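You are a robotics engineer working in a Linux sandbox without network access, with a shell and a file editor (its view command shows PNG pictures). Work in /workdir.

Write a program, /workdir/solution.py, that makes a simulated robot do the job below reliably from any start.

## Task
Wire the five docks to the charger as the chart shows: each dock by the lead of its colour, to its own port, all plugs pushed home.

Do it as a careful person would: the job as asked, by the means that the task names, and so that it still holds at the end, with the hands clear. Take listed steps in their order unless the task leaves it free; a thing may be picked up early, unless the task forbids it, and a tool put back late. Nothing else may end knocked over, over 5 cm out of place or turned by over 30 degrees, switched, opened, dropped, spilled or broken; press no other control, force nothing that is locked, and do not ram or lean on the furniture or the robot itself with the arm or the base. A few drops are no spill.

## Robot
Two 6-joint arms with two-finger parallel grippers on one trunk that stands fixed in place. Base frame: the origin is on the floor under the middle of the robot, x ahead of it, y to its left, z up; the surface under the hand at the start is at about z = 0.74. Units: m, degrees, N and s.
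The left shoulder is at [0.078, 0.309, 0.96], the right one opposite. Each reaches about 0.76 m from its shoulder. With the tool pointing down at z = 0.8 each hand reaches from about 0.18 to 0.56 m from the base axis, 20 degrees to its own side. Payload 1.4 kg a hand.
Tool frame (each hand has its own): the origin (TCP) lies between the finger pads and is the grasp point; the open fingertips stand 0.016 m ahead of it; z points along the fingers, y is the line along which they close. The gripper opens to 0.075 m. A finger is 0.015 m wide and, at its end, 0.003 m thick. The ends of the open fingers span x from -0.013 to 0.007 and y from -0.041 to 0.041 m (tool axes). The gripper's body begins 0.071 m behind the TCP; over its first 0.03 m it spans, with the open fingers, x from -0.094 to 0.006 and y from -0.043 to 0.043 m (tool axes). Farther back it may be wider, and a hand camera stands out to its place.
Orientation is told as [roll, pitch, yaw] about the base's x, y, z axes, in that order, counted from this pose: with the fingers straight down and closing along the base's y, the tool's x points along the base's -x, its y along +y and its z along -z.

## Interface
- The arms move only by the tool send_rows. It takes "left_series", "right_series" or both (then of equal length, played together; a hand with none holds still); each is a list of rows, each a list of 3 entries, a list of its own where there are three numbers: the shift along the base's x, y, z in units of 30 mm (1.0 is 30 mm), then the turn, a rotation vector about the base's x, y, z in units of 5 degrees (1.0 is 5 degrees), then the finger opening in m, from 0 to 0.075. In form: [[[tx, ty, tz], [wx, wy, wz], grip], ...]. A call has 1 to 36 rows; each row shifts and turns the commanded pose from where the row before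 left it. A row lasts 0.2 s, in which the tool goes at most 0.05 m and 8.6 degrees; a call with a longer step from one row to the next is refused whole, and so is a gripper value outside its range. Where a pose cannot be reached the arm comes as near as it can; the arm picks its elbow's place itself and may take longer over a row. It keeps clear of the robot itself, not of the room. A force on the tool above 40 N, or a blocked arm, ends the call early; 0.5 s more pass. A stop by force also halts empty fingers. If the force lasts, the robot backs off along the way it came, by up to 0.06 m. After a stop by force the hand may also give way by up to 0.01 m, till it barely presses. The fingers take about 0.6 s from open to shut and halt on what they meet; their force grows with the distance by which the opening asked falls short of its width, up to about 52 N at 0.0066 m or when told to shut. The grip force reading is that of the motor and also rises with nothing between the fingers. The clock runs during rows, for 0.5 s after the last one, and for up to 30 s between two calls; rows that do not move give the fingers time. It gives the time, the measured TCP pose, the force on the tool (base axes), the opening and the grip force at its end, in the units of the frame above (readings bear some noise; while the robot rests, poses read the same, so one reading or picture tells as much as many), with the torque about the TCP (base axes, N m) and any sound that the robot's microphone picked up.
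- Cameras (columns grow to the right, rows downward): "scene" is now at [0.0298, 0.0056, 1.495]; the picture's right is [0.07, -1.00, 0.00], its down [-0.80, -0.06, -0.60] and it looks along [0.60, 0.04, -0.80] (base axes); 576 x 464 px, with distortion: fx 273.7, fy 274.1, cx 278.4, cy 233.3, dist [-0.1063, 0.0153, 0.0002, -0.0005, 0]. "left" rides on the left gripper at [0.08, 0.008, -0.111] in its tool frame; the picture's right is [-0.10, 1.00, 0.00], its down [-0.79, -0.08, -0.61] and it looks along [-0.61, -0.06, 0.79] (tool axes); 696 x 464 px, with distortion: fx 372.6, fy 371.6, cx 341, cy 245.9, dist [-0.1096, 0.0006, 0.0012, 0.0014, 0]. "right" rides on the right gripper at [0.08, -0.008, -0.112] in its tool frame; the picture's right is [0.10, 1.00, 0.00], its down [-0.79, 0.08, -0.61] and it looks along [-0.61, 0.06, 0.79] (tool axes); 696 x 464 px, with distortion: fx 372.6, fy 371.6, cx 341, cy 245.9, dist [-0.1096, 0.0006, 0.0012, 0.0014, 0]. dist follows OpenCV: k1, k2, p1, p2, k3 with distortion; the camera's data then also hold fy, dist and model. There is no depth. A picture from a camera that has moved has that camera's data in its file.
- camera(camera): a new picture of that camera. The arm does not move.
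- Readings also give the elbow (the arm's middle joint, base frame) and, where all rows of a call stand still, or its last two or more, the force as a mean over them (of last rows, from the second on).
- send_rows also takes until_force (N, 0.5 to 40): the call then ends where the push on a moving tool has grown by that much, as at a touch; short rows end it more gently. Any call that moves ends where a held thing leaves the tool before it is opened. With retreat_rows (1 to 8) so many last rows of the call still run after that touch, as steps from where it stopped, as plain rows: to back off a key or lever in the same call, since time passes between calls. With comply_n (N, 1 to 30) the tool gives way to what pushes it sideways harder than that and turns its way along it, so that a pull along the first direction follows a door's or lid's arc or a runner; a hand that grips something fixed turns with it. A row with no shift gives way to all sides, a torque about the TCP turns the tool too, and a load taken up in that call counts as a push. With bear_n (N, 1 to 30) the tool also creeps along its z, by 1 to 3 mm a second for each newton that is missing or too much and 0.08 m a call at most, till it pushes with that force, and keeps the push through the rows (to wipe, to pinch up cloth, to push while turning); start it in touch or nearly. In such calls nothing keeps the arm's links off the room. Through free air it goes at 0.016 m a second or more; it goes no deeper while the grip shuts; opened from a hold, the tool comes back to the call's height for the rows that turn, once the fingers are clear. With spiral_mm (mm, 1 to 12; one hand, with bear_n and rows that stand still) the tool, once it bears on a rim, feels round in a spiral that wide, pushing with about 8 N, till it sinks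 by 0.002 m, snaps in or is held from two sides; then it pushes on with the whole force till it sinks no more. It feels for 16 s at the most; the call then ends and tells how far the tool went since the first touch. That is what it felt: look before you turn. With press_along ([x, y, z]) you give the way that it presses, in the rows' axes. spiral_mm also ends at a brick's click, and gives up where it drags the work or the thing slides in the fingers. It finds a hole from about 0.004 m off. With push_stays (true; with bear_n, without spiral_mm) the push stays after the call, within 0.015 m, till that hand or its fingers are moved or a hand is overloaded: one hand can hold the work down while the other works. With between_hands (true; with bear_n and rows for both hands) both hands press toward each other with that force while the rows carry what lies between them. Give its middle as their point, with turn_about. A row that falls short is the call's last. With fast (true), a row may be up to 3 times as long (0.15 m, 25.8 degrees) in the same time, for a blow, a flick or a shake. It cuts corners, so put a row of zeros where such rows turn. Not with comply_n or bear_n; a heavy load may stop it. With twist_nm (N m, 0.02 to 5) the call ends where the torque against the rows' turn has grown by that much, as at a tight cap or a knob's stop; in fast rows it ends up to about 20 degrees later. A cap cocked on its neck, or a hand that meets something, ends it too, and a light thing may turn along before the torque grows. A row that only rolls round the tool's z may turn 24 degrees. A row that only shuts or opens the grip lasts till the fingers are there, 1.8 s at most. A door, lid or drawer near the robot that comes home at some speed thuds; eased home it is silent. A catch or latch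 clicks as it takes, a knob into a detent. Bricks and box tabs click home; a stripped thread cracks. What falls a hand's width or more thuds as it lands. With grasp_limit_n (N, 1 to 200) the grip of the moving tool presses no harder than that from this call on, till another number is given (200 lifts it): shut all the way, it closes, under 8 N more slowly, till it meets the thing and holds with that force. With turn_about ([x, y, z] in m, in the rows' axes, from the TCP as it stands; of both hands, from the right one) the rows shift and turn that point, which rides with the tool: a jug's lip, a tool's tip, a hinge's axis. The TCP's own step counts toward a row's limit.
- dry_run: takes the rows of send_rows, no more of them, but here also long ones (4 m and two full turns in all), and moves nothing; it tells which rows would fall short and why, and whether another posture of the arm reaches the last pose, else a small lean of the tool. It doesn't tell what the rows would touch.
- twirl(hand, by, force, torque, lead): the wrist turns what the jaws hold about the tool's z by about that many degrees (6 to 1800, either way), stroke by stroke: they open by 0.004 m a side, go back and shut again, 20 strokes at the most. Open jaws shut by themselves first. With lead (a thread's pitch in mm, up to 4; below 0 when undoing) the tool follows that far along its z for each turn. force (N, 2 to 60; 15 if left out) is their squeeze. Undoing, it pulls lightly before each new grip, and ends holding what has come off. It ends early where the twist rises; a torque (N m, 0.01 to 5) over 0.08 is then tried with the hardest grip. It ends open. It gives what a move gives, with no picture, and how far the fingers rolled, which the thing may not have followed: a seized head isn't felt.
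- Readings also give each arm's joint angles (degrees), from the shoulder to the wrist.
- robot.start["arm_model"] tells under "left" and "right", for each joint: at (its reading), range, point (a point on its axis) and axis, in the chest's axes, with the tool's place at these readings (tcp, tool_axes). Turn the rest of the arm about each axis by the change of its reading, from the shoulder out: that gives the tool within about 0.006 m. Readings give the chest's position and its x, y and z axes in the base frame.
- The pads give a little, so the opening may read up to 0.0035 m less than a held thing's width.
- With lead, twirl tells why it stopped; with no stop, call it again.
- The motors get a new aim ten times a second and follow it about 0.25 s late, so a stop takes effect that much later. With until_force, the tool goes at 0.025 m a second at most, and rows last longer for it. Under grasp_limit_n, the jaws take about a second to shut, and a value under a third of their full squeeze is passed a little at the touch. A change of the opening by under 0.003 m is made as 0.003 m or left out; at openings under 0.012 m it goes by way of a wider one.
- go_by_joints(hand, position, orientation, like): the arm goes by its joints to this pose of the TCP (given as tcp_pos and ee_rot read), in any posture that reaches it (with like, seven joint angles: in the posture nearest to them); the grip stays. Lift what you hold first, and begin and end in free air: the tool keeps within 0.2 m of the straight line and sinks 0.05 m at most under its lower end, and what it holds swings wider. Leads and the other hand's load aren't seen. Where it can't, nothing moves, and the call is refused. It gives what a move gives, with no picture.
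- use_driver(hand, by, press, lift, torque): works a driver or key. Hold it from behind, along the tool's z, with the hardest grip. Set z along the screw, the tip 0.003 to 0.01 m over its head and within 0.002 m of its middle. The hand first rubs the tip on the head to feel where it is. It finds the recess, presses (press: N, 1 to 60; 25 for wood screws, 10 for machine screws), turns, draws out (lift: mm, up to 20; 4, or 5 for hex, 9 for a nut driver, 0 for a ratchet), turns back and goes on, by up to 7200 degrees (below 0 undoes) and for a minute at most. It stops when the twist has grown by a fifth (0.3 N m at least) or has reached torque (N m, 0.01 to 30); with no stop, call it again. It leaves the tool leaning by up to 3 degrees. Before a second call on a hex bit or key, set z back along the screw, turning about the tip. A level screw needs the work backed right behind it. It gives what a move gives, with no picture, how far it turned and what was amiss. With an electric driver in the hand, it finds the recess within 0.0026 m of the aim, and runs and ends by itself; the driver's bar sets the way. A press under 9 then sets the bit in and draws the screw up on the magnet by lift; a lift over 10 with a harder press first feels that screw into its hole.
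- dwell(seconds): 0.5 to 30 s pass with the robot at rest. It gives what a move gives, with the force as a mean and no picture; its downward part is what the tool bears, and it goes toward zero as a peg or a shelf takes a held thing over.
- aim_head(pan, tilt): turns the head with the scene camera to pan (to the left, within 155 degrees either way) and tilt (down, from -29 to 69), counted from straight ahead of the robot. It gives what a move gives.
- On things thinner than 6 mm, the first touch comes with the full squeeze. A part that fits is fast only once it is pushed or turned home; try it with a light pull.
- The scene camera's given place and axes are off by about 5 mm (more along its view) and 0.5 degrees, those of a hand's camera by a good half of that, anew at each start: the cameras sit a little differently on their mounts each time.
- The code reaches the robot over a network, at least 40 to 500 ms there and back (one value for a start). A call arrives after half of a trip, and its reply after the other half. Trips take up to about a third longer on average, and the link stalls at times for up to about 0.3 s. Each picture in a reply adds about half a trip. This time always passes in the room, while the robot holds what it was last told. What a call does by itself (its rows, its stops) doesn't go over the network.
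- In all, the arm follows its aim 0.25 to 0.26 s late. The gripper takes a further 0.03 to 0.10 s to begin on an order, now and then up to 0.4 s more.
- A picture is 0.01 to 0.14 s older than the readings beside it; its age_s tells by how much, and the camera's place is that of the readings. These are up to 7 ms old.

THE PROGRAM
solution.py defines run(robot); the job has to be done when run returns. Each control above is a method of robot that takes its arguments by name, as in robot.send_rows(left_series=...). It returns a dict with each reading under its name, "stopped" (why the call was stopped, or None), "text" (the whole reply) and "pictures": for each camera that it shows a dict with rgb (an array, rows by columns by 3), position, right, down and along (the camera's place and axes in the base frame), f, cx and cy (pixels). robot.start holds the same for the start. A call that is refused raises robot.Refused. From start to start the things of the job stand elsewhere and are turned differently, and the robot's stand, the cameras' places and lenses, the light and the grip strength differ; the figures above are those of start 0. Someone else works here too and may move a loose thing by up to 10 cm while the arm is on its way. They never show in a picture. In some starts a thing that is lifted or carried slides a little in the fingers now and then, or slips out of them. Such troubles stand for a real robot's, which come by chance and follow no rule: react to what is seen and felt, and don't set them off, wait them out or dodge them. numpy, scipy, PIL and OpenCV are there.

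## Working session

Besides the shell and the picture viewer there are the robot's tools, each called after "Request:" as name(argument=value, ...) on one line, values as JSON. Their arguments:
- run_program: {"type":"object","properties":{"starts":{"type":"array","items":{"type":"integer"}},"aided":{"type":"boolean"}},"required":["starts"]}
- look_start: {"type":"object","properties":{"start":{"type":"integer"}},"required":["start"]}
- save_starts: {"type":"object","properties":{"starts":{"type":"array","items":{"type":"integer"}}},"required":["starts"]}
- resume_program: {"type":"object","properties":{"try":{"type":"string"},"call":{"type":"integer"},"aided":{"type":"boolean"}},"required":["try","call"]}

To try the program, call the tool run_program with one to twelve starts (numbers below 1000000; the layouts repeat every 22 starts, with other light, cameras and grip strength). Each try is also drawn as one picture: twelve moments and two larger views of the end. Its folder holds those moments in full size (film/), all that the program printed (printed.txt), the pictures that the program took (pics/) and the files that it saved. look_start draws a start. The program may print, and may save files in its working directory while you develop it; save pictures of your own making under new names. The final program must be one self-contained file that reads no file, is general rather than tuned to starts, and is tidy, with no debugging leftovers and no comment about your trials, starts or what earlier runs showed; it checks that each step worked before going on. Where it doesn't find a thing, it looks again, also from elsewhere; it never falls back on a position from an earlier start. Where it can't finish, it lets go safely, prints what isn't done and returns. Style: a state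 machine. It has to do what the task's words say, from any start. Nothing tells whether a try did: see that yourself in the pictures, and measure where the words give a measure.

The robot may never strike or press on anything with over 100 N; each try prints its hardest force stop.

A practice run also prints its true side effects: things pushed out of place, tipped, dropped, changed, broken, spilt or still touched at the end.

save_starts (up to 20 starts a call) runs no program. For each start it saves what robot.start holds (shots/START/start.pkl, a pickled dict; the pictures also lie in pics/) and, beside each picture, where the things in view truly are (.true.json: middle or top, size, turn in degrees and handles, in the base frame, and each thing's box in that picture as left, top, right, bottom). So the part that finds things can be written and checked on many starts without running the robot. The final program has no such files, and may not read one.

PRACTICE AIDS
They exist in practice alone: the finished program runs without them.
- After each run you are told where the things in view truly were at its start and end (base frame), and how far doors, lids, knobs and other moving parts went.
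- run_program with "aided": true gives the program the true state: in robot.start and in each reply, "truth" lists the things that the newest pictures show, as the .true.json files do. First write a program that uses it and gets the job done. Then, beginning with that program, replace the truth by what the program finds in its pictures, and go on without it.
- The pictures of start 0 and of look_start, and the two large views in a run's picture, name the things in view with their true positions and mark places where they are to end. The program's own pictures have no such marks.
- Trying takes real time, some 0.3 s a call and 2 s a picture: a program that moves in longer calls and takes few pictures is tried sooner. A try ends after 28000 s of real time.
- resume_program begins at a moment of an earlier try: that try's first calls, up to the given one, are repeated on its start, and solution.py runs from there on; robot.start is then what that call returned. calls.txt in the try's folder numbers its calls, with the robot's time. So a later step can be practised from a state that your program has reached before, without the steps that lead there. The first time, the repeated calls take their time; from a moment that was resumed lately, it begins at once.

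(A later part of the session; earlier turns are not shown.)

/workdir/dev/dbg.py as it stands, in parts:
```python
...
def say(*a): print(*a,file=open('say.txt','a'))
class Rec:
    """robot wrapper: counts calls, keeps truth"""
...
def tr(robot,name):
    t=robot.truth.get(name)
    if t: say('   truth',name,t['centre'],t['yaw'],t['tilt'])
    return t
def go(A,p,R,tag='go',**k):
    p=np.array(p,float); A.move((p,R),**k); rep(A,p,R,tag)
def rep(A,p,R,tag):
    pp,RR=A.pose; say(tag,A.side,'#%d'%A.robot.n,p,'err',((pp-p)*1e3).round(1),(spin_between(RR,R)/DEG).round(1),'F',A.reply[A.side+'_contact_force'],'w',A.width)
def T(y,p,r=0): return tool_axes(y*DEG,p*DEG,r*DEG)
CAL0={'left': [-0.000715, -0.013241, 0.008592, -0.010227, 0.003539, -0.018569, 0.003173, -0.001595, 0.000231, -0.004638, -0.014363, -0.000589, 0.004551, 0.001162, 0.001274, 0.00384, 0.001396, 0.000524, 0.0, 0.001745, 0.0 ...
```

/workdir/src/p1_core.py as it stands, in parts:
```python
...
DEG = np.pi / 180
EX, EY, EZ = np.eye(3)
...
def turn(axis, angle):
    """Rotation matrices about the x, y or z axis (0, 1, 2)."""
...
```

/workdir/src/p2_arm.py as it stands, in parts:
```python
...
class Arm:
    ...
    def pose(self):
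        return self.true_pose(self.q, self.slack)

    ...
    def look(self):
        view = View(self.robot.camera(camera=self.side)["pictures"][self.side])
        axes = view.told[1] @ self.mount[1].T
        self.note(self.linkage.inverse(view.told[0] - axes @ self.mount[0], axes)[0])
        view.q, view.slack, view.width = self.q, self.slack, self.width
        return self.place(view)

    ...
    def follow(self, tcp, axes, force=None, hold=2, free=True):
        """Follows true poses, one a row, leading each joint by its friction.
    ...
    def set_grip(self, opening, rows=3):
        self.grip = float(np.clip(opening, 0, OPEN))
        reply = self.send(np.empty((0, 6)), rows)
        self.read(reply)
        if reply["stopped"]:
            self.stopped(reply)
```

```bash
cd /workdir && cat src/p2_arm.py && cat dev/dbg.py && cat dev/y1.py
```

```text
class View:
    """One picture with its lens and the place it was taken from."""

    def __init__(self, picture):
        self.rgb = np.asarray(picture["rgb"])
        self.lens = np.array([[picture["f"], 0, picture["cx"]],
                              [0, picture.get("fy", picture["f"]), picture["cy"]], [0, 0, 1.0]])
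        self.dist = np.array(picture.get("dist", np.zeros(5)), float)
        axes = np.transpose([picture["right"], picture["down"], picture["along"]])
        self.told = np.array(picture["position"], float), Rotation.from_matrix(axes).as_matrix()
        self.origin, self.axes = self.told

    def pixels(self, local):
        """Pixels of points in camera axes; points well out of view land far outside."""
        depth = np.maximum(local[..., 2], 1e-4)
        x, y = local[..., 0] / depth, local[..., 1] / depth
        r = np.minimum(x * x + y * y, 2.5)
        k1, k2, p1, p2, k3 = self.dist
        gain = 1 + r * (k1 + r * (k2 + r * k3))
        x0, y0 = np.clip(x, -2, 2), np.clip(y, -2, 2)
        bent = np.stack([x * gain + 2 * p1 * x0 * y0 + p2 * (r + 2 * x0 * x0),
                         y * gain + 2 * p2 * x0 * y0 + p1 * (r + 2 * y0 * y0)], -1)
        return bent * np.diag(self.lens)[:2] + self.lens[:2, 2]

    def project(self, points):
        return self.pixels((points - self.origin) @ self.axes)

    def sees(self, points, border=0):
        uv = self.project(points)
        return ((uv >= border) & (uv <= np.array(self.rgb.shape[1::-1]) - 1 - border)).all(-1)

    def rays(self, uv):
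        uv = np.asarray(uv, float)
        flat = cv2.undistortPointsIter(uv.reshape(-1, 1, 2), self.lens, self.dist, None, None,
                                       (cv2.TERM_CRITERIA_COUNT, 25, 0)).reshape(uv.shape)
        return np.concatenate([flat, np.ones(uv.shape[:-1] + (1,))], -1) @ self.axes.T

    def on_plane(self, uv, axis, value):
        rays = self.rays(uv)
        return self.origin + rays * ((value - self.origin[axis]) / rays[..., axis])[..., None]

    def sample(self, image, points, smooth=cv2.INTER_LINEAR):
        """The image at a grid of points in space; zero where they are out of view."""
        uv = np.clip(self.project(points), -1e4, 1e4).astype(np.float32)
        return cv2.remap(image, uv[..., 0], uv[..., 1], smooth)


# ----------------------------------------------------------------------------
# One arm: where its hand truly is, and how to move it in spite of soft joints.
# ----------------------------------------------------------------------------

OPEN = 0.075
OFFSET, SHIFT, MOUNT_TURN, MOUNT_SHIFT, PLAY, SAG = (
    slice(0, 6), slice(6, 9), slice(9, 12), slice(12, 15), slice(15, 21), slice(21, 27))
MODEL_PRIOR = np.r_[np.zeros(15), DEG * np.array([.22, .06, .03, 0, .1, 0]),
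                    0, .0015, .002, .006, .002, 0]
MODEL_DOUBT = np.r_[DEG * np.array([1, 1.5, 1.5, 4, 4, 4]), [.03] * 3, [.5 * DEG] * 3, [.003] * 3,
                    DEG * np.array([.08, .05, .04, .04, .08, .04]),
                    1e-5, .0007, .001, .002, .002, 1e-5]
SOFTNESS = np.array([.0135, .014, .015, .107, .105, .1])    # radians per newton metre
PLAY_WIDTH = 0.2 * DEG


class Arm:
    def __init__(self, robot, side):
        self.robot, self.side = robot, side
        chest = np.array([0, 0, round(robot.start["chest position"][2], 3)])
        self.linkage = Linkage(robot.start["arm_model"][side], chest)
        self.friction = Friction()
        self.model = MODEL_PRIOR.copy()
        tcp, axes = self.linkage.start
        origin, camera = View(robot.start["pictures"][side]).told
        self.mount = (origin - tcp) @ axes, axes.T @ camera
        self.q = self.command = self.linkage.inverse(tcp, axes)[0]
        self.slack = np.zeros(6)
        self.grip = OPEN
        self.reply = robot.start
        self.heard = []

    # -- the calibrated model

    def true_pose(self, q, slack, model=None, load=None):
        model = self.model if model is None else model
        load = self.linkage.weight_torque(q) if load is None else load
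        tcp, axes, _, _ = self.linkage.forward(
            q + model[OFFSET] - model[PLAY] * slack + model[SAG] * load)
        return tcp + model[SHIFT], axes

    def camera_in_tool(self, model=None):
        model = self.model if model is None else model
        return self.mount[0] + model[MOUNT_SHIFT], spin(model[MOUNT_TURN]) @ self.mount[1]

    def camera_pose(self, tcp, axes, model=None):
        origin, camera = self.camera_in_tool(model)
        return tcp + axes @ origin, axes @ camera

    def joints_for(self, tcp, axes):
        """Motor angles (play left aside) for a true pose, and their margin."""
        q, margin = self.linkage.inverse(tcp - self.model[SHIFT], axes)
        motors = q - self.model[OFFSET] - self.model[SAG] * self.linkage.weight_torque(q)
        limits = self.linkage.limits
        return motors, np.minimum(margin, np.minimum(motors - limits[:, 0], limits[:, 1] - motors).min(-1))

    @property
    def pose(self):
        return self.true_pose(self.q, self.slack)

    @property
    def width(self):
        return self.reply[self.side + "_width"]

    def look(self):
        view = View(self.robot.camera(camera=self.side)["pictures"][self.side])
        axes = view.told[1] @ self.mount[1].T
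        self.note(self.linkage.inverse(view.told[0] - axes @ self.mount[0], axes)[0])
        view.q, view.slack, view.width = self.q, self.slack, self.width
        return self.place(view)

    def place(self, view):
        view.tool = self.true_pose(view.q, view.slack)
        view.origin, view.axes = self.camera_pose(*view.tool)
        return view

    # -- moving

    def note(self, q):
        self.slack = np.clip(self.slack + (q - self.q) / PLAY_WIDTH, -1, 1)
        self.q = q

    def read(self, reply):
        self.reply = reply
        axes = Rotation.from_euler("xyz", reply[self.side + "_ee_rot"], degrees=True).as_matrix()
        self.note(self.linkage.inverse(np.array(reply[self.side + "_tcp_pos"]), axes @ turn(1, np.pi))[0])
        if reply.get("heard"):
            self.heard.append(str(reply["heard"]))

    def send(self, commands, hold):
        """Plays joint commands as rows; returns why the robot stopped, or None."""
        commands = np.vstack([self.command, commands])
        tcp, axes, _, _ = self.linkage.forward(commands)
        rows = []
        for k in range(1, len(commands)):
            shift, twist = tcp[k] - tcp[k - 1], spin_between(axes[k], axes[k - 1]) / DEG
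            n = int(max(length(shift) / 0.049, length(twist) / 8.5)) + 1
            rows += [[(shift / 0.03 / n).tolist(), (twist / 5 / n).tolist(), self.grip]] * n
        rows += [[[0, 0, 0], [0, 0, 0], self.grip]] * hold
        self.command = commands[-1]
        for part in np.array_split(np.arange(len(rows)), (len(rows) + 35) // 36):
            reply = self.robot.send_rows(**{self.side + "_series": [rows[k] for k in part]})
            if reply["stopped"]:
                break
        return reply

    def follow(self, tcp, axes, force=None, hold=2, free=True):
        """Follows true poses, one a row, leading each joint by its friction.

        force: one push per row (newtons, base axes) and the point where it acts.
        """
        links, margin = self.joints_for(tcp, axes)
        if margin.min() < 0.5 * DEG:
            raise Setback("a pose is out of reach")
        loads = self.linkage.weight_torque(links)
        play = self.model[PLAY]
        start = self.q
        target, link = self.q.copy(), self.q - play * self.slack
        middle = self.friction.lag(loads[0], 0)
        lead = np.clip((self.command - self.q - middle) / (self.friction.lag(loads[0], 1) - middle), -.6, .6)
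        way, turned, commands = np.zeros(6), self.q.copy(), []
        for wanted, load in zip(links, loads):
            moves = abs(wanted - link) > np.where(np.sign(wanted - link) == way, 0, 0.08 * DEG)
            new_way = np.where(moves, np.sign(wanted - link), way)
            turned = np.where(new_way != way, target, turned)
            link = np.where(moves, wanted, link)
            target = np.where(moves, wanted + play * new_way, target)
            way = new_way
            commands.append(target + self.friction.lag(load, np.where(way != 0, way, lead * 0.5)))
        commands = np.array(commands)
        if force is not None:
            pushes, point = force
            _, _, points, hinges = self.linkage.forward(links)
            levers = np.cross(hinges, point - self.model[SHIFT] - points)
            commands += apply(levers, pushes) * SOFTNESS
        reply = self.send(commands, hold)
        self.note(turned)
        self.read(reply)
        if reply["stopped"]:
            self.stopped(reply)
        elif free and force is None and hold >= 2:
            settled = (self.q - turned) * way > 0.7 * DEG
            self.friction.learn(loads[-1], way * settled, self.command - self.q, length(self.q - start))
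        return reply["stopped"]

    def stopped(self, reply):
        if "commanded pose" in str(reply["stopped"]):
            self.command = self.q.copy()
            self.unsure = True

    @staticmethod
    def sweep(poses, step, twist, ease=True):
        """Rows through a list of poses, slowing down at the end."""
        legs = [(a, b[0] - a[0], spin_between(b[1], a[1])) for a, b in zip(poses, poses[1:])]
        spans = np.array([max(length(d) / step, length(w) / twist, 1e-6) for _, d, w in legs])
        total = spans.sum()
        tail = [gap for gap in (0.85, 0.3, 0.08) if gap < total * 0.8] if ease else []
        run = total - (tail[0] if tail else 0)
        marks = np.r_[np.linspace(0, run, int(np.ceil(run)) + 1)[1:], total - np.array(tail[1:] + [0] * bool(tail))]
        tcp, axes = [], []
        for mark in marks:
            k = min(np.searchsorted(np.cumsum(spans), mark - 1e-9), len(legs) - 1)
            (p, a), d, w = legs[k]
            part = (mark - spans[:k].sum()) / spans[k]
            tcp.append(p + d * part)
            axes.append(spin(w * part) @ a)
        return np.array(tcp), np.array(axes)

    def move(self, *poses, step=0.03, twist=6.5 * DEG, hold=2, free=True):
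        stop = self.follow(*self.sweep([self.pose, *poses], step, twist), hold=hold, free=free)
        if stop:
            raise Setback(f"the {self.side} arm stopped: {stop}")

    def set_grip(self, opening, rows=3):
        self.grip = float(np.clip(opening, 0, OPEN))
        reply = self.send(np.empty((0, 6)), rows)
        self.read(reply)
        if reply["stopped"]:
            self.stopped(reply)

import pickle, copy
np.set_printoptions(precision=4,suppress=True,linewidth=220)
def say(*a): print(*a,file=open('say.txt','a'))
class Rec:
    """robot wrapper: counts calls, keeps truth"""
    def __init__(s,robot): s.r=robot; s.start=robot.start; s.Refused=robot.Refused; s.n=0; s.truth={}; s.log=[]
    def __getattr__(s,name):
        f=getattr(s.r,name)
        def g(**k):
            r=f(**k); s.n+=1
            for t in r.get('truth') or []: s.truth[t['name']]=t
            if r.get('stopped'): say('STOP',r['stopped'])
            if r.get('heard'): say('HEARD',r['heard'])
            return r
        return g
def tr(robot,name):
    t=robot.truth.get(name)
    if t: say('   truth',name,t['centre'],t['yaw'],t['tilt'])
    return t
def go(A,p,R,tag='go',**k):
    p=np.array(p,float); A.move((p,R),**k); rep(A,p,R,tag)
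def rep(A,p,R,tag):
    pp,RR=A.pose; say(tag,A.side,'#%d'%A.robot.n,p,'err',((pp-p)*1e3).round(1),(spin_between(RR,R)/DEG).round(1),'F',A.reply[A.side+'_contact_force'],'w',A.width)
def T(y,p,r=0): return tool_axes(y*DEG,p*DEG,r*DEG)
CAL0={'left': [-0.000715, -0.013241, 0.008592, -0.010227, 0.003539, -0.018569, 0.003173, -0.001595, 0.000231, -0.004638, -0.014363, -0.000589, 0.004551, 0.001162, 0.001274, 0.00384, 0.001396, 0.000524, 0.0, 0.001745, 0.0, -0.0, 0.001242, 0.000614, 0.005619, 0.000425, 0.0], 'right': [-0.001831, -0.015819, -0.002902, 0.088681, -0.005294, 0.072135, 0.028257, -0.003252, -0.004753, -3e-05, -0.010557, -0.000781, -9.1e-05, 0.002093, 0.001332, 0.00384, 0.001396, 0.000524, 0.0, 0.001745, 0.0, 0.0, 0.001738, 0.003448, 0.007808, -0.000311, 0.0]}
def pick(robot,A,name,pitch,width):
    robot.camera(camera='scene'); t=tr(robot,name); yaw=t['yaw']+90; c=np.array(t['centre']); c[2]=0.7455; f=turn(2,yaw*DEG)[:,0]
    R=T(yaw,pitch); p=c-f*0.008; p[2]=0.7545; A.grip=width+0.016
    go(A,p+EZ*0.05,R); A.look(); go(A,p,R,step=0.012); A.look(); A.set_grip(0,4); A.look(); tr(robot,name)
    go(A,p+EZ*0.04,R,step=0.015); A.look(); tr(robot,name)
def peck(robot,A,name,p,R,dy,dz,f=3):
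    q=p+[0,dy,dz]
    go(A,q-EX*0.022,R,step=0.012,tag='back'); go(A,q-EX*0.004,R,step=0.006,tag='near'); A.look(); tr(robot,name)
    n=4; tcp=np.linspace(q-EX*0.002,q+EX*0.003,n); A.follow(tcp,np.array([R]*n),force=(np.linspace(0,f,n)[:,None]*EX,q+EX*0.03),hold=3); rep(A,q,R,'PECK %.1f %.1f'%(dy*1e3,dz*1e3)); A.look(); tr(robot,name)
def run(robot):
    robot=Rec(robot); L,A=Arm(robot,'left'),Arm(robot,'right')
    for a in(L,A): a.model=np.array(CAL0[a.side])
    go(L,[0.25,0.5,1.0],T(0,0))
    name='green flat plug'
    go(A,[0.40,-0.1,0.9],T(45,35))
    pick(robot,A,name,42,0.017)
    R=T(0,42); go(A,[0.47,-0.005,0.80],R); go(A,[0.50,-0.005,0.783],R); A.look(); t=tr(robot,name)
    off=np.array(t['centre'])-A.pose[0]; say('off',off)
    p=np.array([0.541,-0.005,0.773])-off
    for dy,dz in [(0,3),(0,2),(0,1),(0,0),(0,-1),(0,-2),(0,-3),(3,0),(2,0),(-2,0),(-3,0)]:
        peck(robot,A,name,p,R,dy/1e3,dz/1e3)
```

```bash
cd /workdir && cat runs/017_start0/say.txt | head -80; ls runs dev tmp; cat dev/sheet.py; cat dev/cal0.py | head -60
```

```text
go left #1 [0.25 0.5  1.  ] err [-0.2 -0.5 -0.1] [-0.2  0.4  0.1] F [-2.9, -4.0, -2.9] w 0.075
go right #2 [ 0.4 -0.1  0.9] err [-0.9 -0.4 -1.8] [-0.   0.2  0.1] F [-0.2, -0.7, 3.0] w 0.075
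   truth green flat plug [0.519, 0.048, 0.746] -17.0 87
go right #4 [0.5167 0.0403 0.8045] err [0.3 0.3 2.6] [ 0.2 -0.  -0.2] F [-6.5, -5.2, 1.8] w 0.0332
go right #6 [0.5167 0.0403 0.7545] err [ 0.3 -0.1  0.8] [-0.1 -0.   0.2] F [0.3, -0.6, 4.5] w 0.0332
   truth green flat plug [0.519, 0.05, 0.747] -16.0 89
go right #10 [0.5167 0.0403 0.7945] err [-0.9 -0.6 -3.1] [-0.1  0.3 -0.1] F [0.4, -0.1, -6.0] w 0.016
   truth green flat plug [0.517, 0.048, 0.781] -17.0 89
go right #12 [ 0.47  -0.005  0.8  ] err [-1.2 -0.5 -1.1] [-0.4  0.2  0.3] F [-4.5, -6.3, 1.9] w 0.016
go right #13 [ 0.5   -0.005  0.783] err [0.8 0.2 0.6] [-0.2 -0.3  0. ] F [-6.2, -4.3, 2.1] w 0.016
   truth green flat plug [0.509, -0.005, 0.773] -89.0 89
off [ 0.0078 -0.0004 -0.0104]
back right #15 [ 0.5112 -0.0046  0.7864] err [-1.5 -1.2 -1.7] [-0.5  0.3  0.2] F [-7.3, -5.8, 1.6] w 0.016
near right #16 [ 0.5292 -0.0046  0.7864] err [-1.4 -0.8 -1.2] [-0.2  0.2 -0. ] F [-8.2, -6.0, 1.8] w 0.016
   truth green flat plug [0.536, -0.006, 0.775] -90.0 89
PECK 0.0 3.0 right #18 [ 0.5332 -0.0046  0.7864] err [ 1.9 -3.2  1.4] [-0.7  0.4 -0.3] F [-12.9, -6.2, 2.6] w 0.016
   truth green flat plug [0.542, -0.006, 0.778] -90.0 89
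back right #20 [ 0.5112 -0.0046  0.7854] err [-0.2 -1.3  0.3] [-0.1  0.1 -0.3] F [8.0, 6.6, -2.8] w 0.016
near right #21 [ 0.5292 -0.0046  0.7854] err [-0.9 -1.7 -1.6] [-0.   0.1 -0.4] F [-7.9, -6.6, 1.0] w 0.016
   truth green flat plug [0.537, -0.006, 0.774] -90.0 89
PECK 0.0 2.0 right #23 [ 0.5332 -0.0046  0.7854] err [ 1.6 -1.6  1.5] [-0.6  0.3  0.2] F [-13.2, -6.8, 2.5] w 0.016
   truth green flat plug [0.542, -0.005, 0.777] -89.0 89
back right #25 [ 0.5112 -0.0046  0.7844] err [-0.1 -0.3 -0.6] [ 0.2  0.1 -0. ] F [8.0, 6.2, -3.0] w 0.016
near right #26 [ 0.5292 -0.0046  0.7844] err [-0.4  0.4 -0. ] [-0.2  0.2  0.1] F [-7.1, -6.2, 2.8] w 0.016
   truth green flat plug [0.537, -0.004, 0.775] -89.0 87
PECK 0.0 1.0 right #28 [ 0.5332 -0.0046  0.7844] err [ 3.8 -2.1  1.6] [-0.4  0.  -0.1] F [-12.1, -6.8, 2.3] w 0.016
   truth green flat plug [0.544, -0.005, 0.776] -89.0 85
back right #30 [ 0.5112 -0.0046  0.7834] err [0.1 0.1 0.2] [-0.   0.   0.2] F [7.5, 5.5, -2.3] w 0.016
near right #31 [ 0.5292 -0.0046  0.7834] err [-0.2 -0.2 -0.5] [ 0.1 -0.   0.1] F [-8.0, -4.6, 1.9] w 0.016
   truth green flat plug [0.537, -0.005, 0.773] -90.0 85
PECK 0.0 0.0 right #33 [ 0.5332 -0.0046  0.7834] err [ 3.1 -1.3  1.5] [-0.5  0.1  0. ] F [-11.9, -5.9, 2.3] w 0.016
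   truth green flat plug [0.544, -0.005, 0.775] -89.0 87
back right #35 [ 0.5112 -0.0046  0.7824] err [-0.5 -0.6 -0.4] [-0.2 -0.  -0.3] F [7.7, 4.6, -3.1] w 0.016
near right #36 [ 0.5292 -0.0046  0.7824] err [-0.7 -0.3 -0.9] [-0.1  0.5  0. ] F [-8.3, -5.3, 1.6] w 0.016
   truth green flat plug [0.536, -0.005, 0.771] -90.0 87
PECK 0.0 -1.0 right #38 [ 0.5332 -0.0046  0.7824] err [ 3.5 -1.4  2.6] [-0.4 -0.2  0.1] F [-12.4, -6.8, 2.8] w 0.016
   truth green flat plug [0.544, -0.005, 0.775] -89.0 87
back right #40 [ 0.5112 -0.0046  0.7814] err [-0.9 -0.1 -1.5] [ 0.1 -0.1 -0.1] F [7.8, 5.7, -3.6] w 0.016
near right #41 [ 0.5292 -0.0046  0.7814] err [-0.6  0.2 -0.5] [ 0. -0. -0.] F [-6.9, -5.4, 1.4] w 0.016
   truth green flat plug [0.537, -0.004, 0.771] -90.0 87
PECK 0.0 -2.0 right #43 [ 0.5332 -0.0046  0.7814] err [ 2.  -1.7  1.2] [-0.7  0.3  0.1] F [-11.8, -7.0, 3.1] w 0.016
   truth green flat plug [0.542, -0.005, 0.772] -89.0 87
back right #45 [ 0.5112 -0.0046  0.7804] err [ 0.3 -0.2 -0.3] [-0.3  0.1  0.1] F [6.7, 4.9, -3.0] w 0.016
near right #46 [ 0.5292 -0.0046  0.7804] err [-0.1 -0.2 -0.4] [-0.1 -0.   0.1] F [-8.5, -5.9, 1.9] w 0.016
   truth green flat plug [0.537, -0.005, 0.77] -90.0 87
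PECK 0.0 -3.0 right #48 [ 0.5332 -0.0046  0.7804] err [ 2.  -2.5  1.3] [-0.9  0.4 -0.1] F [-11.9, -7.3, 3.2] w 0.016
   truth green flat plug [0.542, -0.006, 0.772] -90.0 86
back right #50 [ 0.5112 -0.0016  0.7834] err [-0.9 -1.1 -0.3] [-0.1  0.3  0.1] F [7.5, 4.8, -2.5] w 0.016
near right #51 [ 0.5292 -0.0016  0.7834] err [-0.6 -0.2  0.4] [ 0.   0.2 -0. ] F [-7.9, -5.9, 1.6] w 0.016
   truth green flat plug [0.536, -0.002, 0.773] -90.0 87
PECK 3.0 0.0 right #53 [ 0.5332 -0.0016  0.7834] err [ 2.  -0.8  1.4] [-0.7  0.2  0.3] F [-12.6, -7.1, 2.6] w 0.016
   truth green flat plug [0.542, -0.001, 0.775] -89.0 87
back right #55 [ 0.5112 -0.0026  0.7834] err [-0.6 -0.8 -0.9] [-0.1  0.2 -0.2] F [8.2, 5.4, -2.7] w 0.016
near right #56 [ 0.5292 -0.0026  0.7834] err [-0.1 -0.6 -1.4] [-0.2  0.3 -0.1] F [-8.5, -6.8, 1.7] w 0.016
   truth green flat plug [0.537, -0.003, 0.772] -90.0 87
PECK 2.0 0.0 right #58 [ 0.5332 -0.0026  0.7834] err [ 2.8 -2.9  1.8] [-0.8  0.2  0.1] F [-10.4, -5.1, 3.2] w 0.016
   truth green flat plug [0.543, -0.004, 0.775] -89.0 87
back right #60 [ 0.5112 -0.0066  0.7834] err [-0.7  0.4 -0.2] [-0.  -0.1  0.1] F [6.4, 4.7, -1.8] w 0.016
near right #61 [ 0.5292 -0.0066  0.7834] err [-0.9 -0.7 -0.8] [-0.1 -0.1  0.1] F [-7.5, -5.0, 2.4] w 0.016
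   truth green flat plug [0.536, -0.008, 0.773] -90.0 87
PECK -2.0 0.0 right #63 [ 0.5332 -0.0066  0.7834] err [ 3.4 -0.4  1.9] [-0.5 -0.1  0.1] F [-11.9, -7.0, 2.2] w 0.016
   truth green flat plug [0.544, -0.006, 0.775] -89.0 87
back right #65 [ 0.5112 -0.0076  0.7834] err [-0.1  0.1  0.2] [-0.2  0.  -0.1] F [7.5, 5.5, -2.7] w 0.016
near right #66 [ 0.5292 -0.0076  0.7834] err [-0.7 -0.1 -0.8] [-0.1 -0.  -0.1] F [-7.7, -5.8, 1.5] w 0.016
   truth green flat plug [0.537, -0.008, 0.773] -90.0 87
PECK -3.0 0.0 right #68 [ 0.5332 -0.0076  0.7834] err [ 2.1 -2.1  1.5] [-0.8  0.3 -0. ] F [-12.8, -6.9, 2.3] w 0.016
   truth green flat plug [0.542, -0.009, 0.775] -89.0 87
dev:
a1.py
a10.py
a11.py
a12.py
a13.py
a2.py
a3.py
a4.py
a5.py
a6.py
a7.py
a8.py
a9.py
base.py
cal0.py
dbg.py
e1.py
e2.py
e3.py
e4.py
e5.py
geo.py
kin.py
mkres.py
plot.py
sfm.py
sfm2.py
sfm3.py
sfm4.py
sfm5.py
sfm6.py
sfm7.py
sheet.py
x1.py
x2.py
x3.py
x4.py
x5.py
x6.py
x7.py
x8.py
x_base.py
y1.py

runs:
003_start18
004_start0
005_start0
005_start5
006_start0
007_start0
008_start0
009_start0
010_start0
011_start0
012_start0
013_start0
014_start0
015_start0
015_start11
016_start0
016_start11
017_start0

tmp:
a.png
b.png
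cal0.pkl
sc0.png
sc1.png
sc2.png
sc3.png
sfm0.pkl
sfm1.pkl
sfm2.pkl
sfm3.pkl
sfm5.pkl
import sys,cv2,numpy as np
def sheet(ims,cols,out,labels=None):
    h=max(i.shape[0] for i in ims); w=max(i.shape[1] for i in ims)
    rows=-(-len(ims)//cols); S=np.zeros((rows*h,cols*w,3),np.uint8)
    for k,i in enumerate(ims):
        i=i.copy()
        if labels: cv2.putText(i,str(labels[k]),(4,16),0,0.5,(0,255,255),1)
        S[k//cols*h:k//cols*h+i.shape[0],k%cols*w:k%cols*w+i.shape[1]]=i
    cv2.imwrite(out,S)
if __name__=='__main__':
    fs=sys.argv[2:]
    ims=[cv2.imread(f) for f in fs]
    ims=[i[::-1,::-1] if 'scene' not in f and 'film' not in f else i for i,f in zip(ims,fs)]
    sheet(ims,int(sys.argv[1]),'/workdir/tmp/a.png',[f.split('/')[-1] for f in fs])
import pickle,sys; sys.path.insert(0,'/workdir/dev')
from geo import *
from kin import *
CAL=pickle.load(open('/workdir/tmp/cal0.pkl','rb'))
def grav(a,q):
    p,R,P,A=a.fk(q)
    ms=[(1.5,(P[1]+P[2])/2,1),(1.0,(P[2]+P[3])/2,2),(0.45,(P[3]+P[4])/2,3),(0.4,P[5],4),(0.7,P[5]+R[:,2]*0.06,5)]
    return np.array([sum(np.cross(c-P[j],[0,0,-9.81*m])@A[j] for m,c,k in ms if k>=j) for j in range(6)])
def true_tool(h,q,qc):
    y=CAL[h]['y']; p,R,_,_=ARMS[h].fk(q+y[:6]+y[12:18]*np.clip(qc-q,-.03,.03)+y[21:27]*grav(ARMS[h],q)); return p+y[18:21],R
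def true_cam(h,q,qc,pic):
    y=CAL[h]['y']; p,R=true_tool(h,q,qc)
    return Cam(pic,R@Rot.from_rotvec(y[6:9]).as_matrix()@CAL[h]['mR'],p+R@(CAL[h]['mt']+y[9:12]))
def views(run):
    L=pickle.load(open(f'/workdir/runs/{run}/log.pkl','rb')); last={}; out=[]
    for tag,h,qc,q,r in L:
        if qc is not None: last[h]=(q,qc)
        elif h in last:
            pic=r['pictures'][h]; out.append(dict(tag=tag,h=h,cam=true_cam(h,*last[h],pic),tool=true_tool(h,*last[h]),rgb=pic['rgb'],truth=r.get('truth'),q=last[h][0],qc=last[h][1],run=run))
    return out
```

View /workdir/start0/pics/000_scene.png

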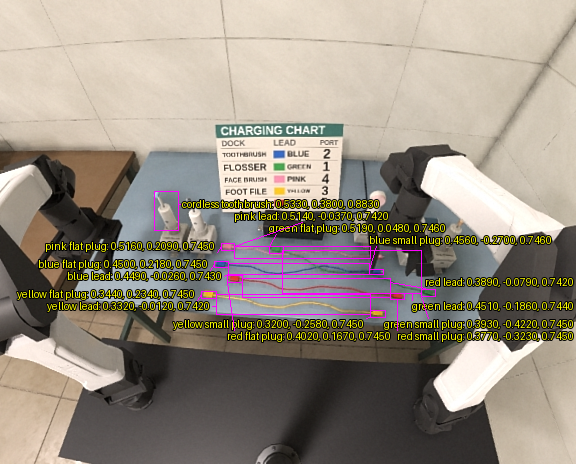

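```bash
cd /workdir && cat > dev/y2.py <<'EOF'
def pick(robot,A,name,pitch,width,ahead=0.008):
    robot.camera(camera='scene'); t=tr(robot,name); yaw=t['yaw']+90; c=np.array(t['centre']); c[2]=0.7455; f=turn(2,yaw*DEG)[:,0]
    R=T(yaw,pitch); p=c-f*ahead; p[2]=0.7545; A.grip=width+0.016
    go(A,p+EZ*0.05,R); A.look(); go(A,p,R,step=0.012); A.look(); A.set_grip(0,4); A.look(); tr(robot,name)
    go(A,p+EZ*0.04,R,step=0.015); A.look(); tr(robot,name)
def insert(robot,A,name,face,R):
    go(A,face+[-0.06,0,0.012],R); A.look(); t=tr(robot,name)
    off=np.array(t['centre'])-A.pose[0]; say('off',off)
    q=face-EX*0.024-off
    go(A,q-EX*0.004,R,step=0.006,tag='near'); A.look(); tr(robot,name)
    n=4; tcp=np.linspace(q-EX*0.002,q+EX*0.003,n); A.follow(tcp,np.array([R]*n),force=(np.linspace(0,3,n)[:,None]*EX,q+off+EX*0.02),hold=3); rep(A,q,R,'PECK'); A.look(); tr(robot,name)
    A.heard.clear()
    for f in (6,9,12,15,18,21,24,27):
        st=A.follow((q+EX*0.006)[None],R[None],force=(f*EX[None],q+off+EX*0.02),hold=3); rep(A,q,R,'PUSH %d'%f); A.look(); tr(robot,name)
        if A.heard or st: break
    p,Rn=A.pose
    A.follow(p[None],Rn[None],hold=3); rep(A,q,R,'relax')
    A.set_grip(A.width+0.012,3); A.look(); tr(robot,name)
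    go(A,p+[-0.01,0,0.04],R); A.look(); tr(robot,name)
def run(robot):
    robot=Rec(robot); L,A=Arm(robot,'left'),Arm(robot,'right')
    for a in(L,A): a.model=np.array(CAL0[a.side])
    go(L,[0.25,0.5,1.0],T(0,0))
    name='green flat plug'
    go(A,[0.40,-0.1,0.9],T(45,35))
    pick(robot,A,name,42,0.017)
    R=T(0,42); go(A,[0.47,-0.005,0.80],R)
    insert(robot,A,name,np.array([0.565,-0.005,0.7735]),R)
    go(A,[0.36,-0.3,0.88],T(-30,35))
    name='red small plug'
    go(A,[0.36,-0.3,0.88],T(-80,40))
    pick(robot,A,name,42,0.013)
    go(A,[0.38,-0.45,0.80],R)
    insert(robot,A,name,np.array([0.4845,-0.48,0.7735]),R)
EOF
cat src/p1_core.py src/p2_arm.py dev/dbg.py dev/y2.py > solution.py
```

```text
(no output)
```

Request:
run_program(starts=[0], aided=true)

```text
start 0: the program ran to its end; ended at 102 s after 66 calls; force stops 0; side effects: none; picture: runs/018_start0/film.png
truly, at the start (base frame, m): blue lead middle [0.449, -0.026, 0.743]; blue flat plug middle [0.45, 0.218, 0.745], turned -1.0 degrees; blue small plug middle [0.456, -0.27, 0.746], turned -178.0 degrees; green lead middle [0.451, -0.186, 0.744]; green flat plug middle [0.519, 0.048, 0.746], turned -17.0 degrees; green small plug middle [0.393, -0.422, 0.745], turned 166.0 degrees; pink lead middle [0.514, -0.037, 0.742]; pink flat plug middle [0.516, 0.209, 0.745], turned 0.0 degrees; pink small plug middle [0.511, -0.283, 0.745], turned 180.0 degrees; yellow lead middle [0.332, -0.012, 0.742]; yellow flat plug middle [0.344, 0.234, 0.745], turned -3.0 degrees; yellow small plug middle [0.32, -0.258, 0.745], turned 177.0 degrees; red lead middle [0.389, -0.079, 0.742]; red flat plug middle [0.402, 0.167, 0.745], turned -3.0 degrees; red small plug middle [0.377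, -0.323, 0.745], turned 177.0 degrees; cordless toothbrush middle [0.533, 0.38, 0.883], turned -90.0 degrees
truly, at the end (base frame, m): blue lead middle [0.448, -0.026, 0.742]; blue flat plug middle [0.45, 0.218, 0.745], turned -1.0 degrees; blue small plug middle [0.456, -0.271, 0.745], turned -175.0 degrees; green lead middle [0.436, -0.181, 0.748]; green flat plug middle [0.551, -0.005, 0.774], turned -90.0 degrees; green small plug middle [0.394, -0.419, 0.745], turned 169.0 degrees; pink lead middle [0.514, -0.037, 0.742]; pink flat plug middle [0.516, 0.208, 0.745], turned 5.0 degrees; pink small plug middle [0.511, -0.283, 0.745], turned 179.0 degrees; yellow lead middle [0.332, -0.012, 0.742]; yellow flat plug middle [0.344, 0.234, 0.745], turned -3.0 degrees; yellow small plug middle [0.32, -0.258, 0.745], turned 177.0 degrees; red lead middle [0.364, -0.299, 0.742]; red flat plug middle [0.366, -0.058, 0.745], turned -6.0 degrees; red small plug middle [0.459, -0.509, 0.745], turned -123.0 degrees; cordless nail buffer middle [0.533, -0.48, 0.861], turned -90.0 degrees
```

```bash
cd /workdir && cat runs/018_start0/say.txt; ls runs/018_start0/pics | head -60
```

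```text
go left #1 [0.25 0.5  1.  ] err [-0.6 -1.  -0.4] [-0.3  0.3  0.1] F [-3.6, -4.8, -3.7] w 0.075
go right #2 [ 0.4 -0.1  0.9] err [-0.6  0.3 -1.7] [ 0.   0.1 -0. ] F [-0.3, -0.7, 2.8] w 0.075
   truth green flat plug [0.519, 0.048, 0.746] -17.0 87
go right #4 [0.5167 0.0403 0.8045] err [ 0.7 -1.4  2.3] [-0.2 -0.  -0.1] F [-8.9, -6.8, 1.4] w 0.0332
go right #6 [0.5167 0.0403 0.7545] err [-0.2  0.7  0.8] [-0.  0.  0.] F [1.6, -0.1, 3.1] w 0.0332
   truth green flat plug [0.518, 0.05, 0.746] -16.0 88
go right #10 [0.5167 0.0403 0.7945] err [ 0.3  0.3 -1.8] [ 0.  -0.2  0.2] F [0.1, 0.6, -3.9] w 0.016
   truth green flat plug [0.518, 0.05, 0.783] -16.0 88
go right #12 [ 0.47  -0.005  0.8  ] err [-0.8 -1.5 -1.7] [-0.3  0.3 -0. ] F [-5.5, -6.7, 0.9] w 0.016
go right #13 [ 0.505  -0.005   0.7855] err [2.  1.3 0.9] [ 0.2 -0.3  0.1] F [-6.7, -5.0, 1.6] w 0.016
   truth green flat plug [0.515, -0.004, 0.776] -89.0 89
off [ 0.0076 -0.0006 -0.0102]
near right #15 [ 0.5294 -0.0044  0.7837] err [-2.3 -0.9 -2.1] [-0.1  0.3  0.2] F [-8.0, -5.9, 1.7] w 0.016
   truth green flat plug [0.536, -0.005, 0.772] -89.0 88
PECK right #17 [ 0.5334 -0.0044  0.7837] err [ 2.6 -1.4  1. ] [-0.5  0.2  0.1] F [-12.6, -6.4, 1.7] w 0.016
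   truth green flat plug [0.543, -0.005, 0.775] -89.0 88
PUSH 6 right #19 [ 0.5334 -0.0044  0.7837] err [ 5.  -2.9  1.7] [-0.6  0.1 -0.2] F [-17.9, -9.0, 3.0] w 0.016
   truth green flat plug [0.545, -0.005, 0.775] -89.0 88
PUSH 9 right #21 [ 0.5334 -0.0044  0.7837] err [ 7.2 -3.5  2. ] [-0.5 -0.3 -0.3] F [-14.5, -5.1, 3.9] w 0.016
   truth green flat plug [0.546, -0.005, 0.775] -90.0 89
PUSH 12 right #23 [ 0.5334 -0.0044  0.7837] err [ 8.2 -4.   2.7] [-0.5 -0.4 -0.4] F [-20.2, -8.9, 2.8] w 0.016
   truth green flat plug [0.546, -0.005, 0.775] -90.0 89
PUSH 15 right #25 [ 0.5334 -0.0044  0.7837] err [ 9.6 -5.1  3. ] [-0.7 -0.7 -0.5] F [-19.7, -7.3, 2.9] w 0.016
   truth green flat plug [0.547, -0.005, 0.775] -90.0 89
HEARD snap
PUSH 18 right #27 [ 0.5334 -0.0044  0.7837] err [14.  -5.5  3.7] [-0.5 -1.6 -0.9] F [-25.5, -9.7, 0.6] w 0.016
   truth green flat plug [0.551, -0.005, 0.774] -90.0 89
relax right #29 [ 0.5334 -0.0044  0.7837] err [12.1 -4.6  1.6] [-0.4 -0.7 -1. ] F [-2.2, -0.9, -1.9] w 0.016
   truth green flat plug [0.551, -0.005, 0.774] -90.0 89
go right #32 [ 0.538 -0.01   0.827] err [ 1.9 -0.   3.1] [ 0.2 -0.4 -0.2] F [-0.7, 0.7, -4.3] w 0.028
   truth green flat plug [0.551, -0.005, 0.774] -90.0 89
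go right #34 [ 0.36 -0.3   0.88] err [-0.6 -0.  -2.3] [-0.   0.5  0.1] F [5.1, 3.6, 0.1] w 0.028
go right #35 [ 0.36 -0.3   0.88] err [-2.1 -1.5 -0.1] [-0.4  0.5  0.3] F [-5.3, -4.2, -1.0] w 0.028
   truth red small plug [0.377, -0.323, 0.745] 177.0 90
go right #37 [ 0.3774 -0.315   0.8045] err [0.3 0.4 0.4] [-0.2  0.3 -0.2] F [-5.4, -1.5, 2.1] w 0.028
go right #39 [ 0.3774 -0.315   0.7545] err [-1.2 -1.2  0.1] [-0.4  0.4 -0.2] F [0.2, 0.8, 4.2] w 0.028
   truth red small plug [0.372, -0.323, 0.746] 177.0 90
go right #43 [ 0.3774 -0.315   0.7945] err [ 0.2 -0.6  1.5] [-0.1 -0.2 -0. ] F [0.9, 0.7, -3.4] w 0.012
   truth red small plug [0.373, -0.322, 0.786] 177.0 89
go right #45 [ 0.38 -0.45  0.8 ] err [-1.2  2.4 -1.3] [ 0.4 -0.  -0.2] F [-2.7, 4.0, 1.8] w 0.012
go right #46 [ 0.4245 -0.48    0.7855] err [-1.4  1.1 -0.2] [ 0.2  0.2 -0. ] F [-3.5, 5.8, 2.6] w 0.012
   truth red small plug [0.428, -0.477, 0.778] -90.0 90
off [ 0.0043  0.0023 -0.0071]
near right #48 [ 0.4522 -0.4823  0.7806] err [-0.1  1.  -0.4] [0.1 0.  0.1] F [-4.7, 1.8, 2.5] w 0.012
   truth red small plug [0.456, -0.482, 0.773] -90.0 90
PECK right #50 [ 0.4562 -0.4823  0.7806] err [ 4.  -0.4  1.8] [ 0.2  0.  -0.3] F [-8.8, 2.4, 4.1] w 0.012
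   truth red small plug [0.463, -0.485, 0.775] -90.0 90
PUSH 6 right #52 [ 0.4562 -0.4823  0.7806] err [5.  0.2 2.3] [ 0.3  0.1 -0.1] F [-16.7, 4.3, 4.2] w 0.012
   truth red small plug [0.463, -0.485, 0.775] -90.0 90
PUSH 9 right #54 [ 0.4562 -0.4823  0.7806] err [5.7 0.7 2.6] [ 0.3  0.  -0.1] F [-12.4, 0.1, 5.3] w 0.012
   truth red small plug [0.463, -0.485, 0.775] -90.0 90
PUSH 12 right #56 [ 0.4562 -0.4823  0.7806] err [6.5 1.2 3. ] [ 0.3 -0.1 -0.1] F [-14.5, -1.2, 5.3] w 0.012
   truth red small plug [0.463, -0.485, 0.775] -90.0 90
PUSH 15 right #58 [ 0.4562 -0.4823  0.7806] err [7.3 1.2 3.6] [ 0.3 -0.3 -0. ] F [-17.6, 3.5, 6.8] w 0.012
   truth red small plug [0.463, -0.485, 0.775] -90.0 90
STOP stopped in row 4 (right hand): the arm was blocked; the commanded pose is now the measured one
PUSH 18 right #60 [ 0.4562 -0.4823  0.7806] err [5.3 1.4 1.8] [0.2 0.4 0. ] F [0.5, -2.0, -1.0] w 0.012
   truth red small plug [0.463, -0.485, 0.775] -90.0 90
relax right #62 [ 0.4562 -0.4823  0.7806] err [4.6 1.7 1.3] [0.3 0.5 0. ] F [0.1, -1.3, 0.2] w 0.012
   truth red small plug [0.459, -0.509, 0.745] -123.0 90
go right #65 [ 0.451  -0.4808  0.8217] err [2.4 4.  1.6] [ 0.4 -0.6  0.3] F [5.9, -2.6, -1.7] w 0.024
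   truth red small plug [0.459, -0.509, 0.745] -123.0 90
000_left.json
000_left.png
000_right.json
000_right.png
000_scene.json
000_scene.png
004_scene.json
004_scene.png
006_right.json
006_right.png
009_right.json
009_right.png
011_right.json
011_right.png
014_right.json
014_right.png
018_right.json
018_right.png
020_right.json
020_right.png
023_right.json
023_right.png
025_right.json
025_right.png
027_right.json
027_right.png
030_right.json
030_right.png
032_right.json
032_right.png
034_right.json
034_right.png
038_right.json
038_right.png
040_right.json
040_right.png
044_scene.json
044_scene.png
046_right.json
046_right.png
049_right.json
049_right.png
051_right.json
051_right.png
054_right.json
054_right.png
058_right.json
058_right.png
061_right.json
061_right.png
063_right.json
063_right.png
065_right.json
065_right.png
068_right.json
068_right.png
070_right.json
070_right.png
073_right.json
073_right.png
```

```bash
cd /workdir && python3 dev/sheet.py 2 runs/018_start0/pics/{020,032,051,054}_right.png
```

```text
(no output)
```

View /workdir/tmp/a.png

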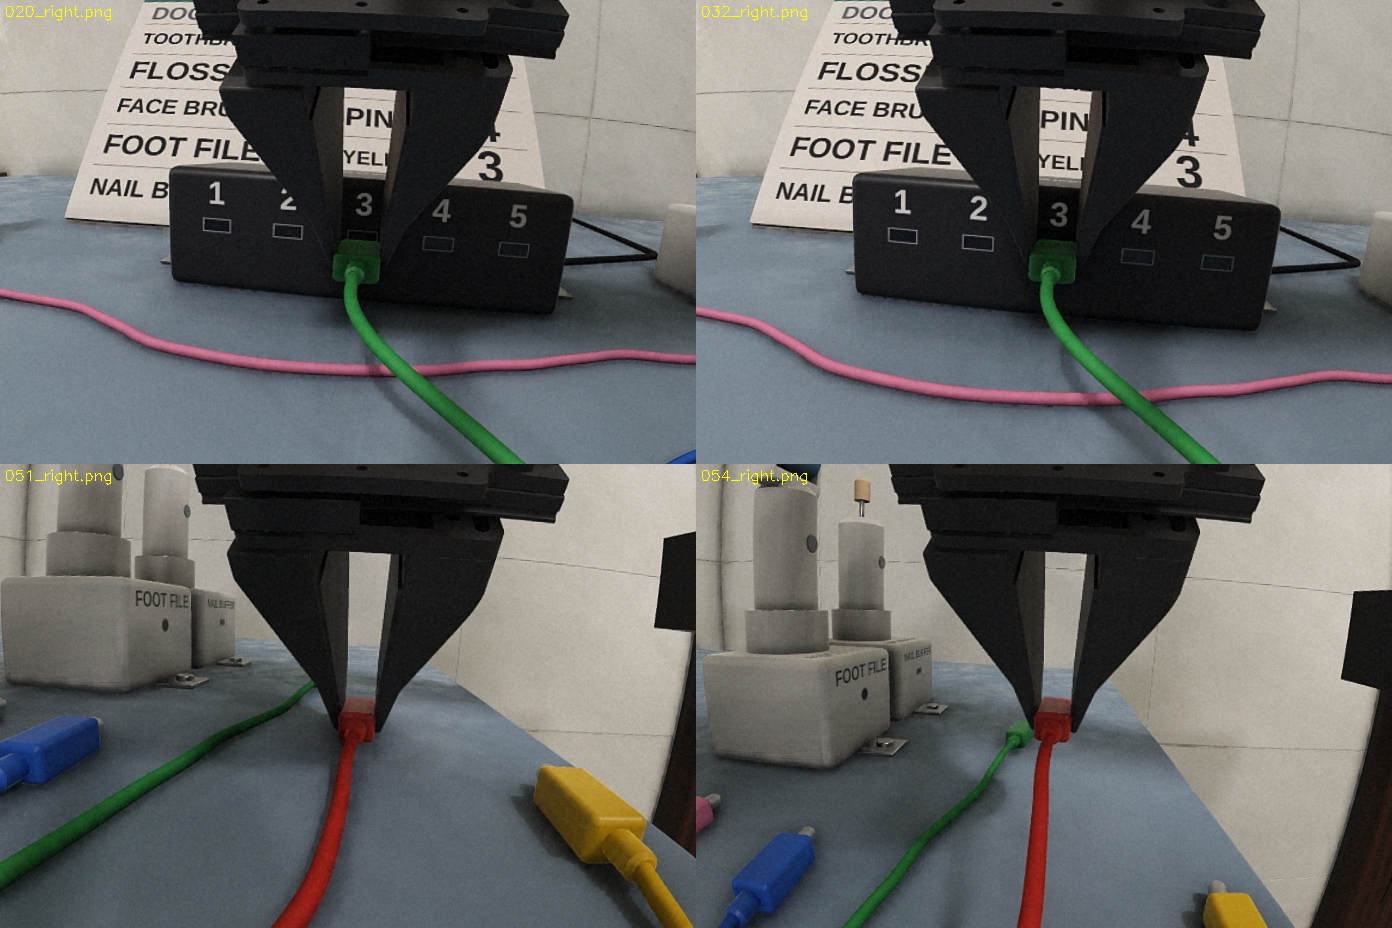

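```bash
cd /workdir && python3 dev/sheet.py 2 runs/018_start0/pics/{058,061,063,070}_right.png
```

```text
(no output)
```

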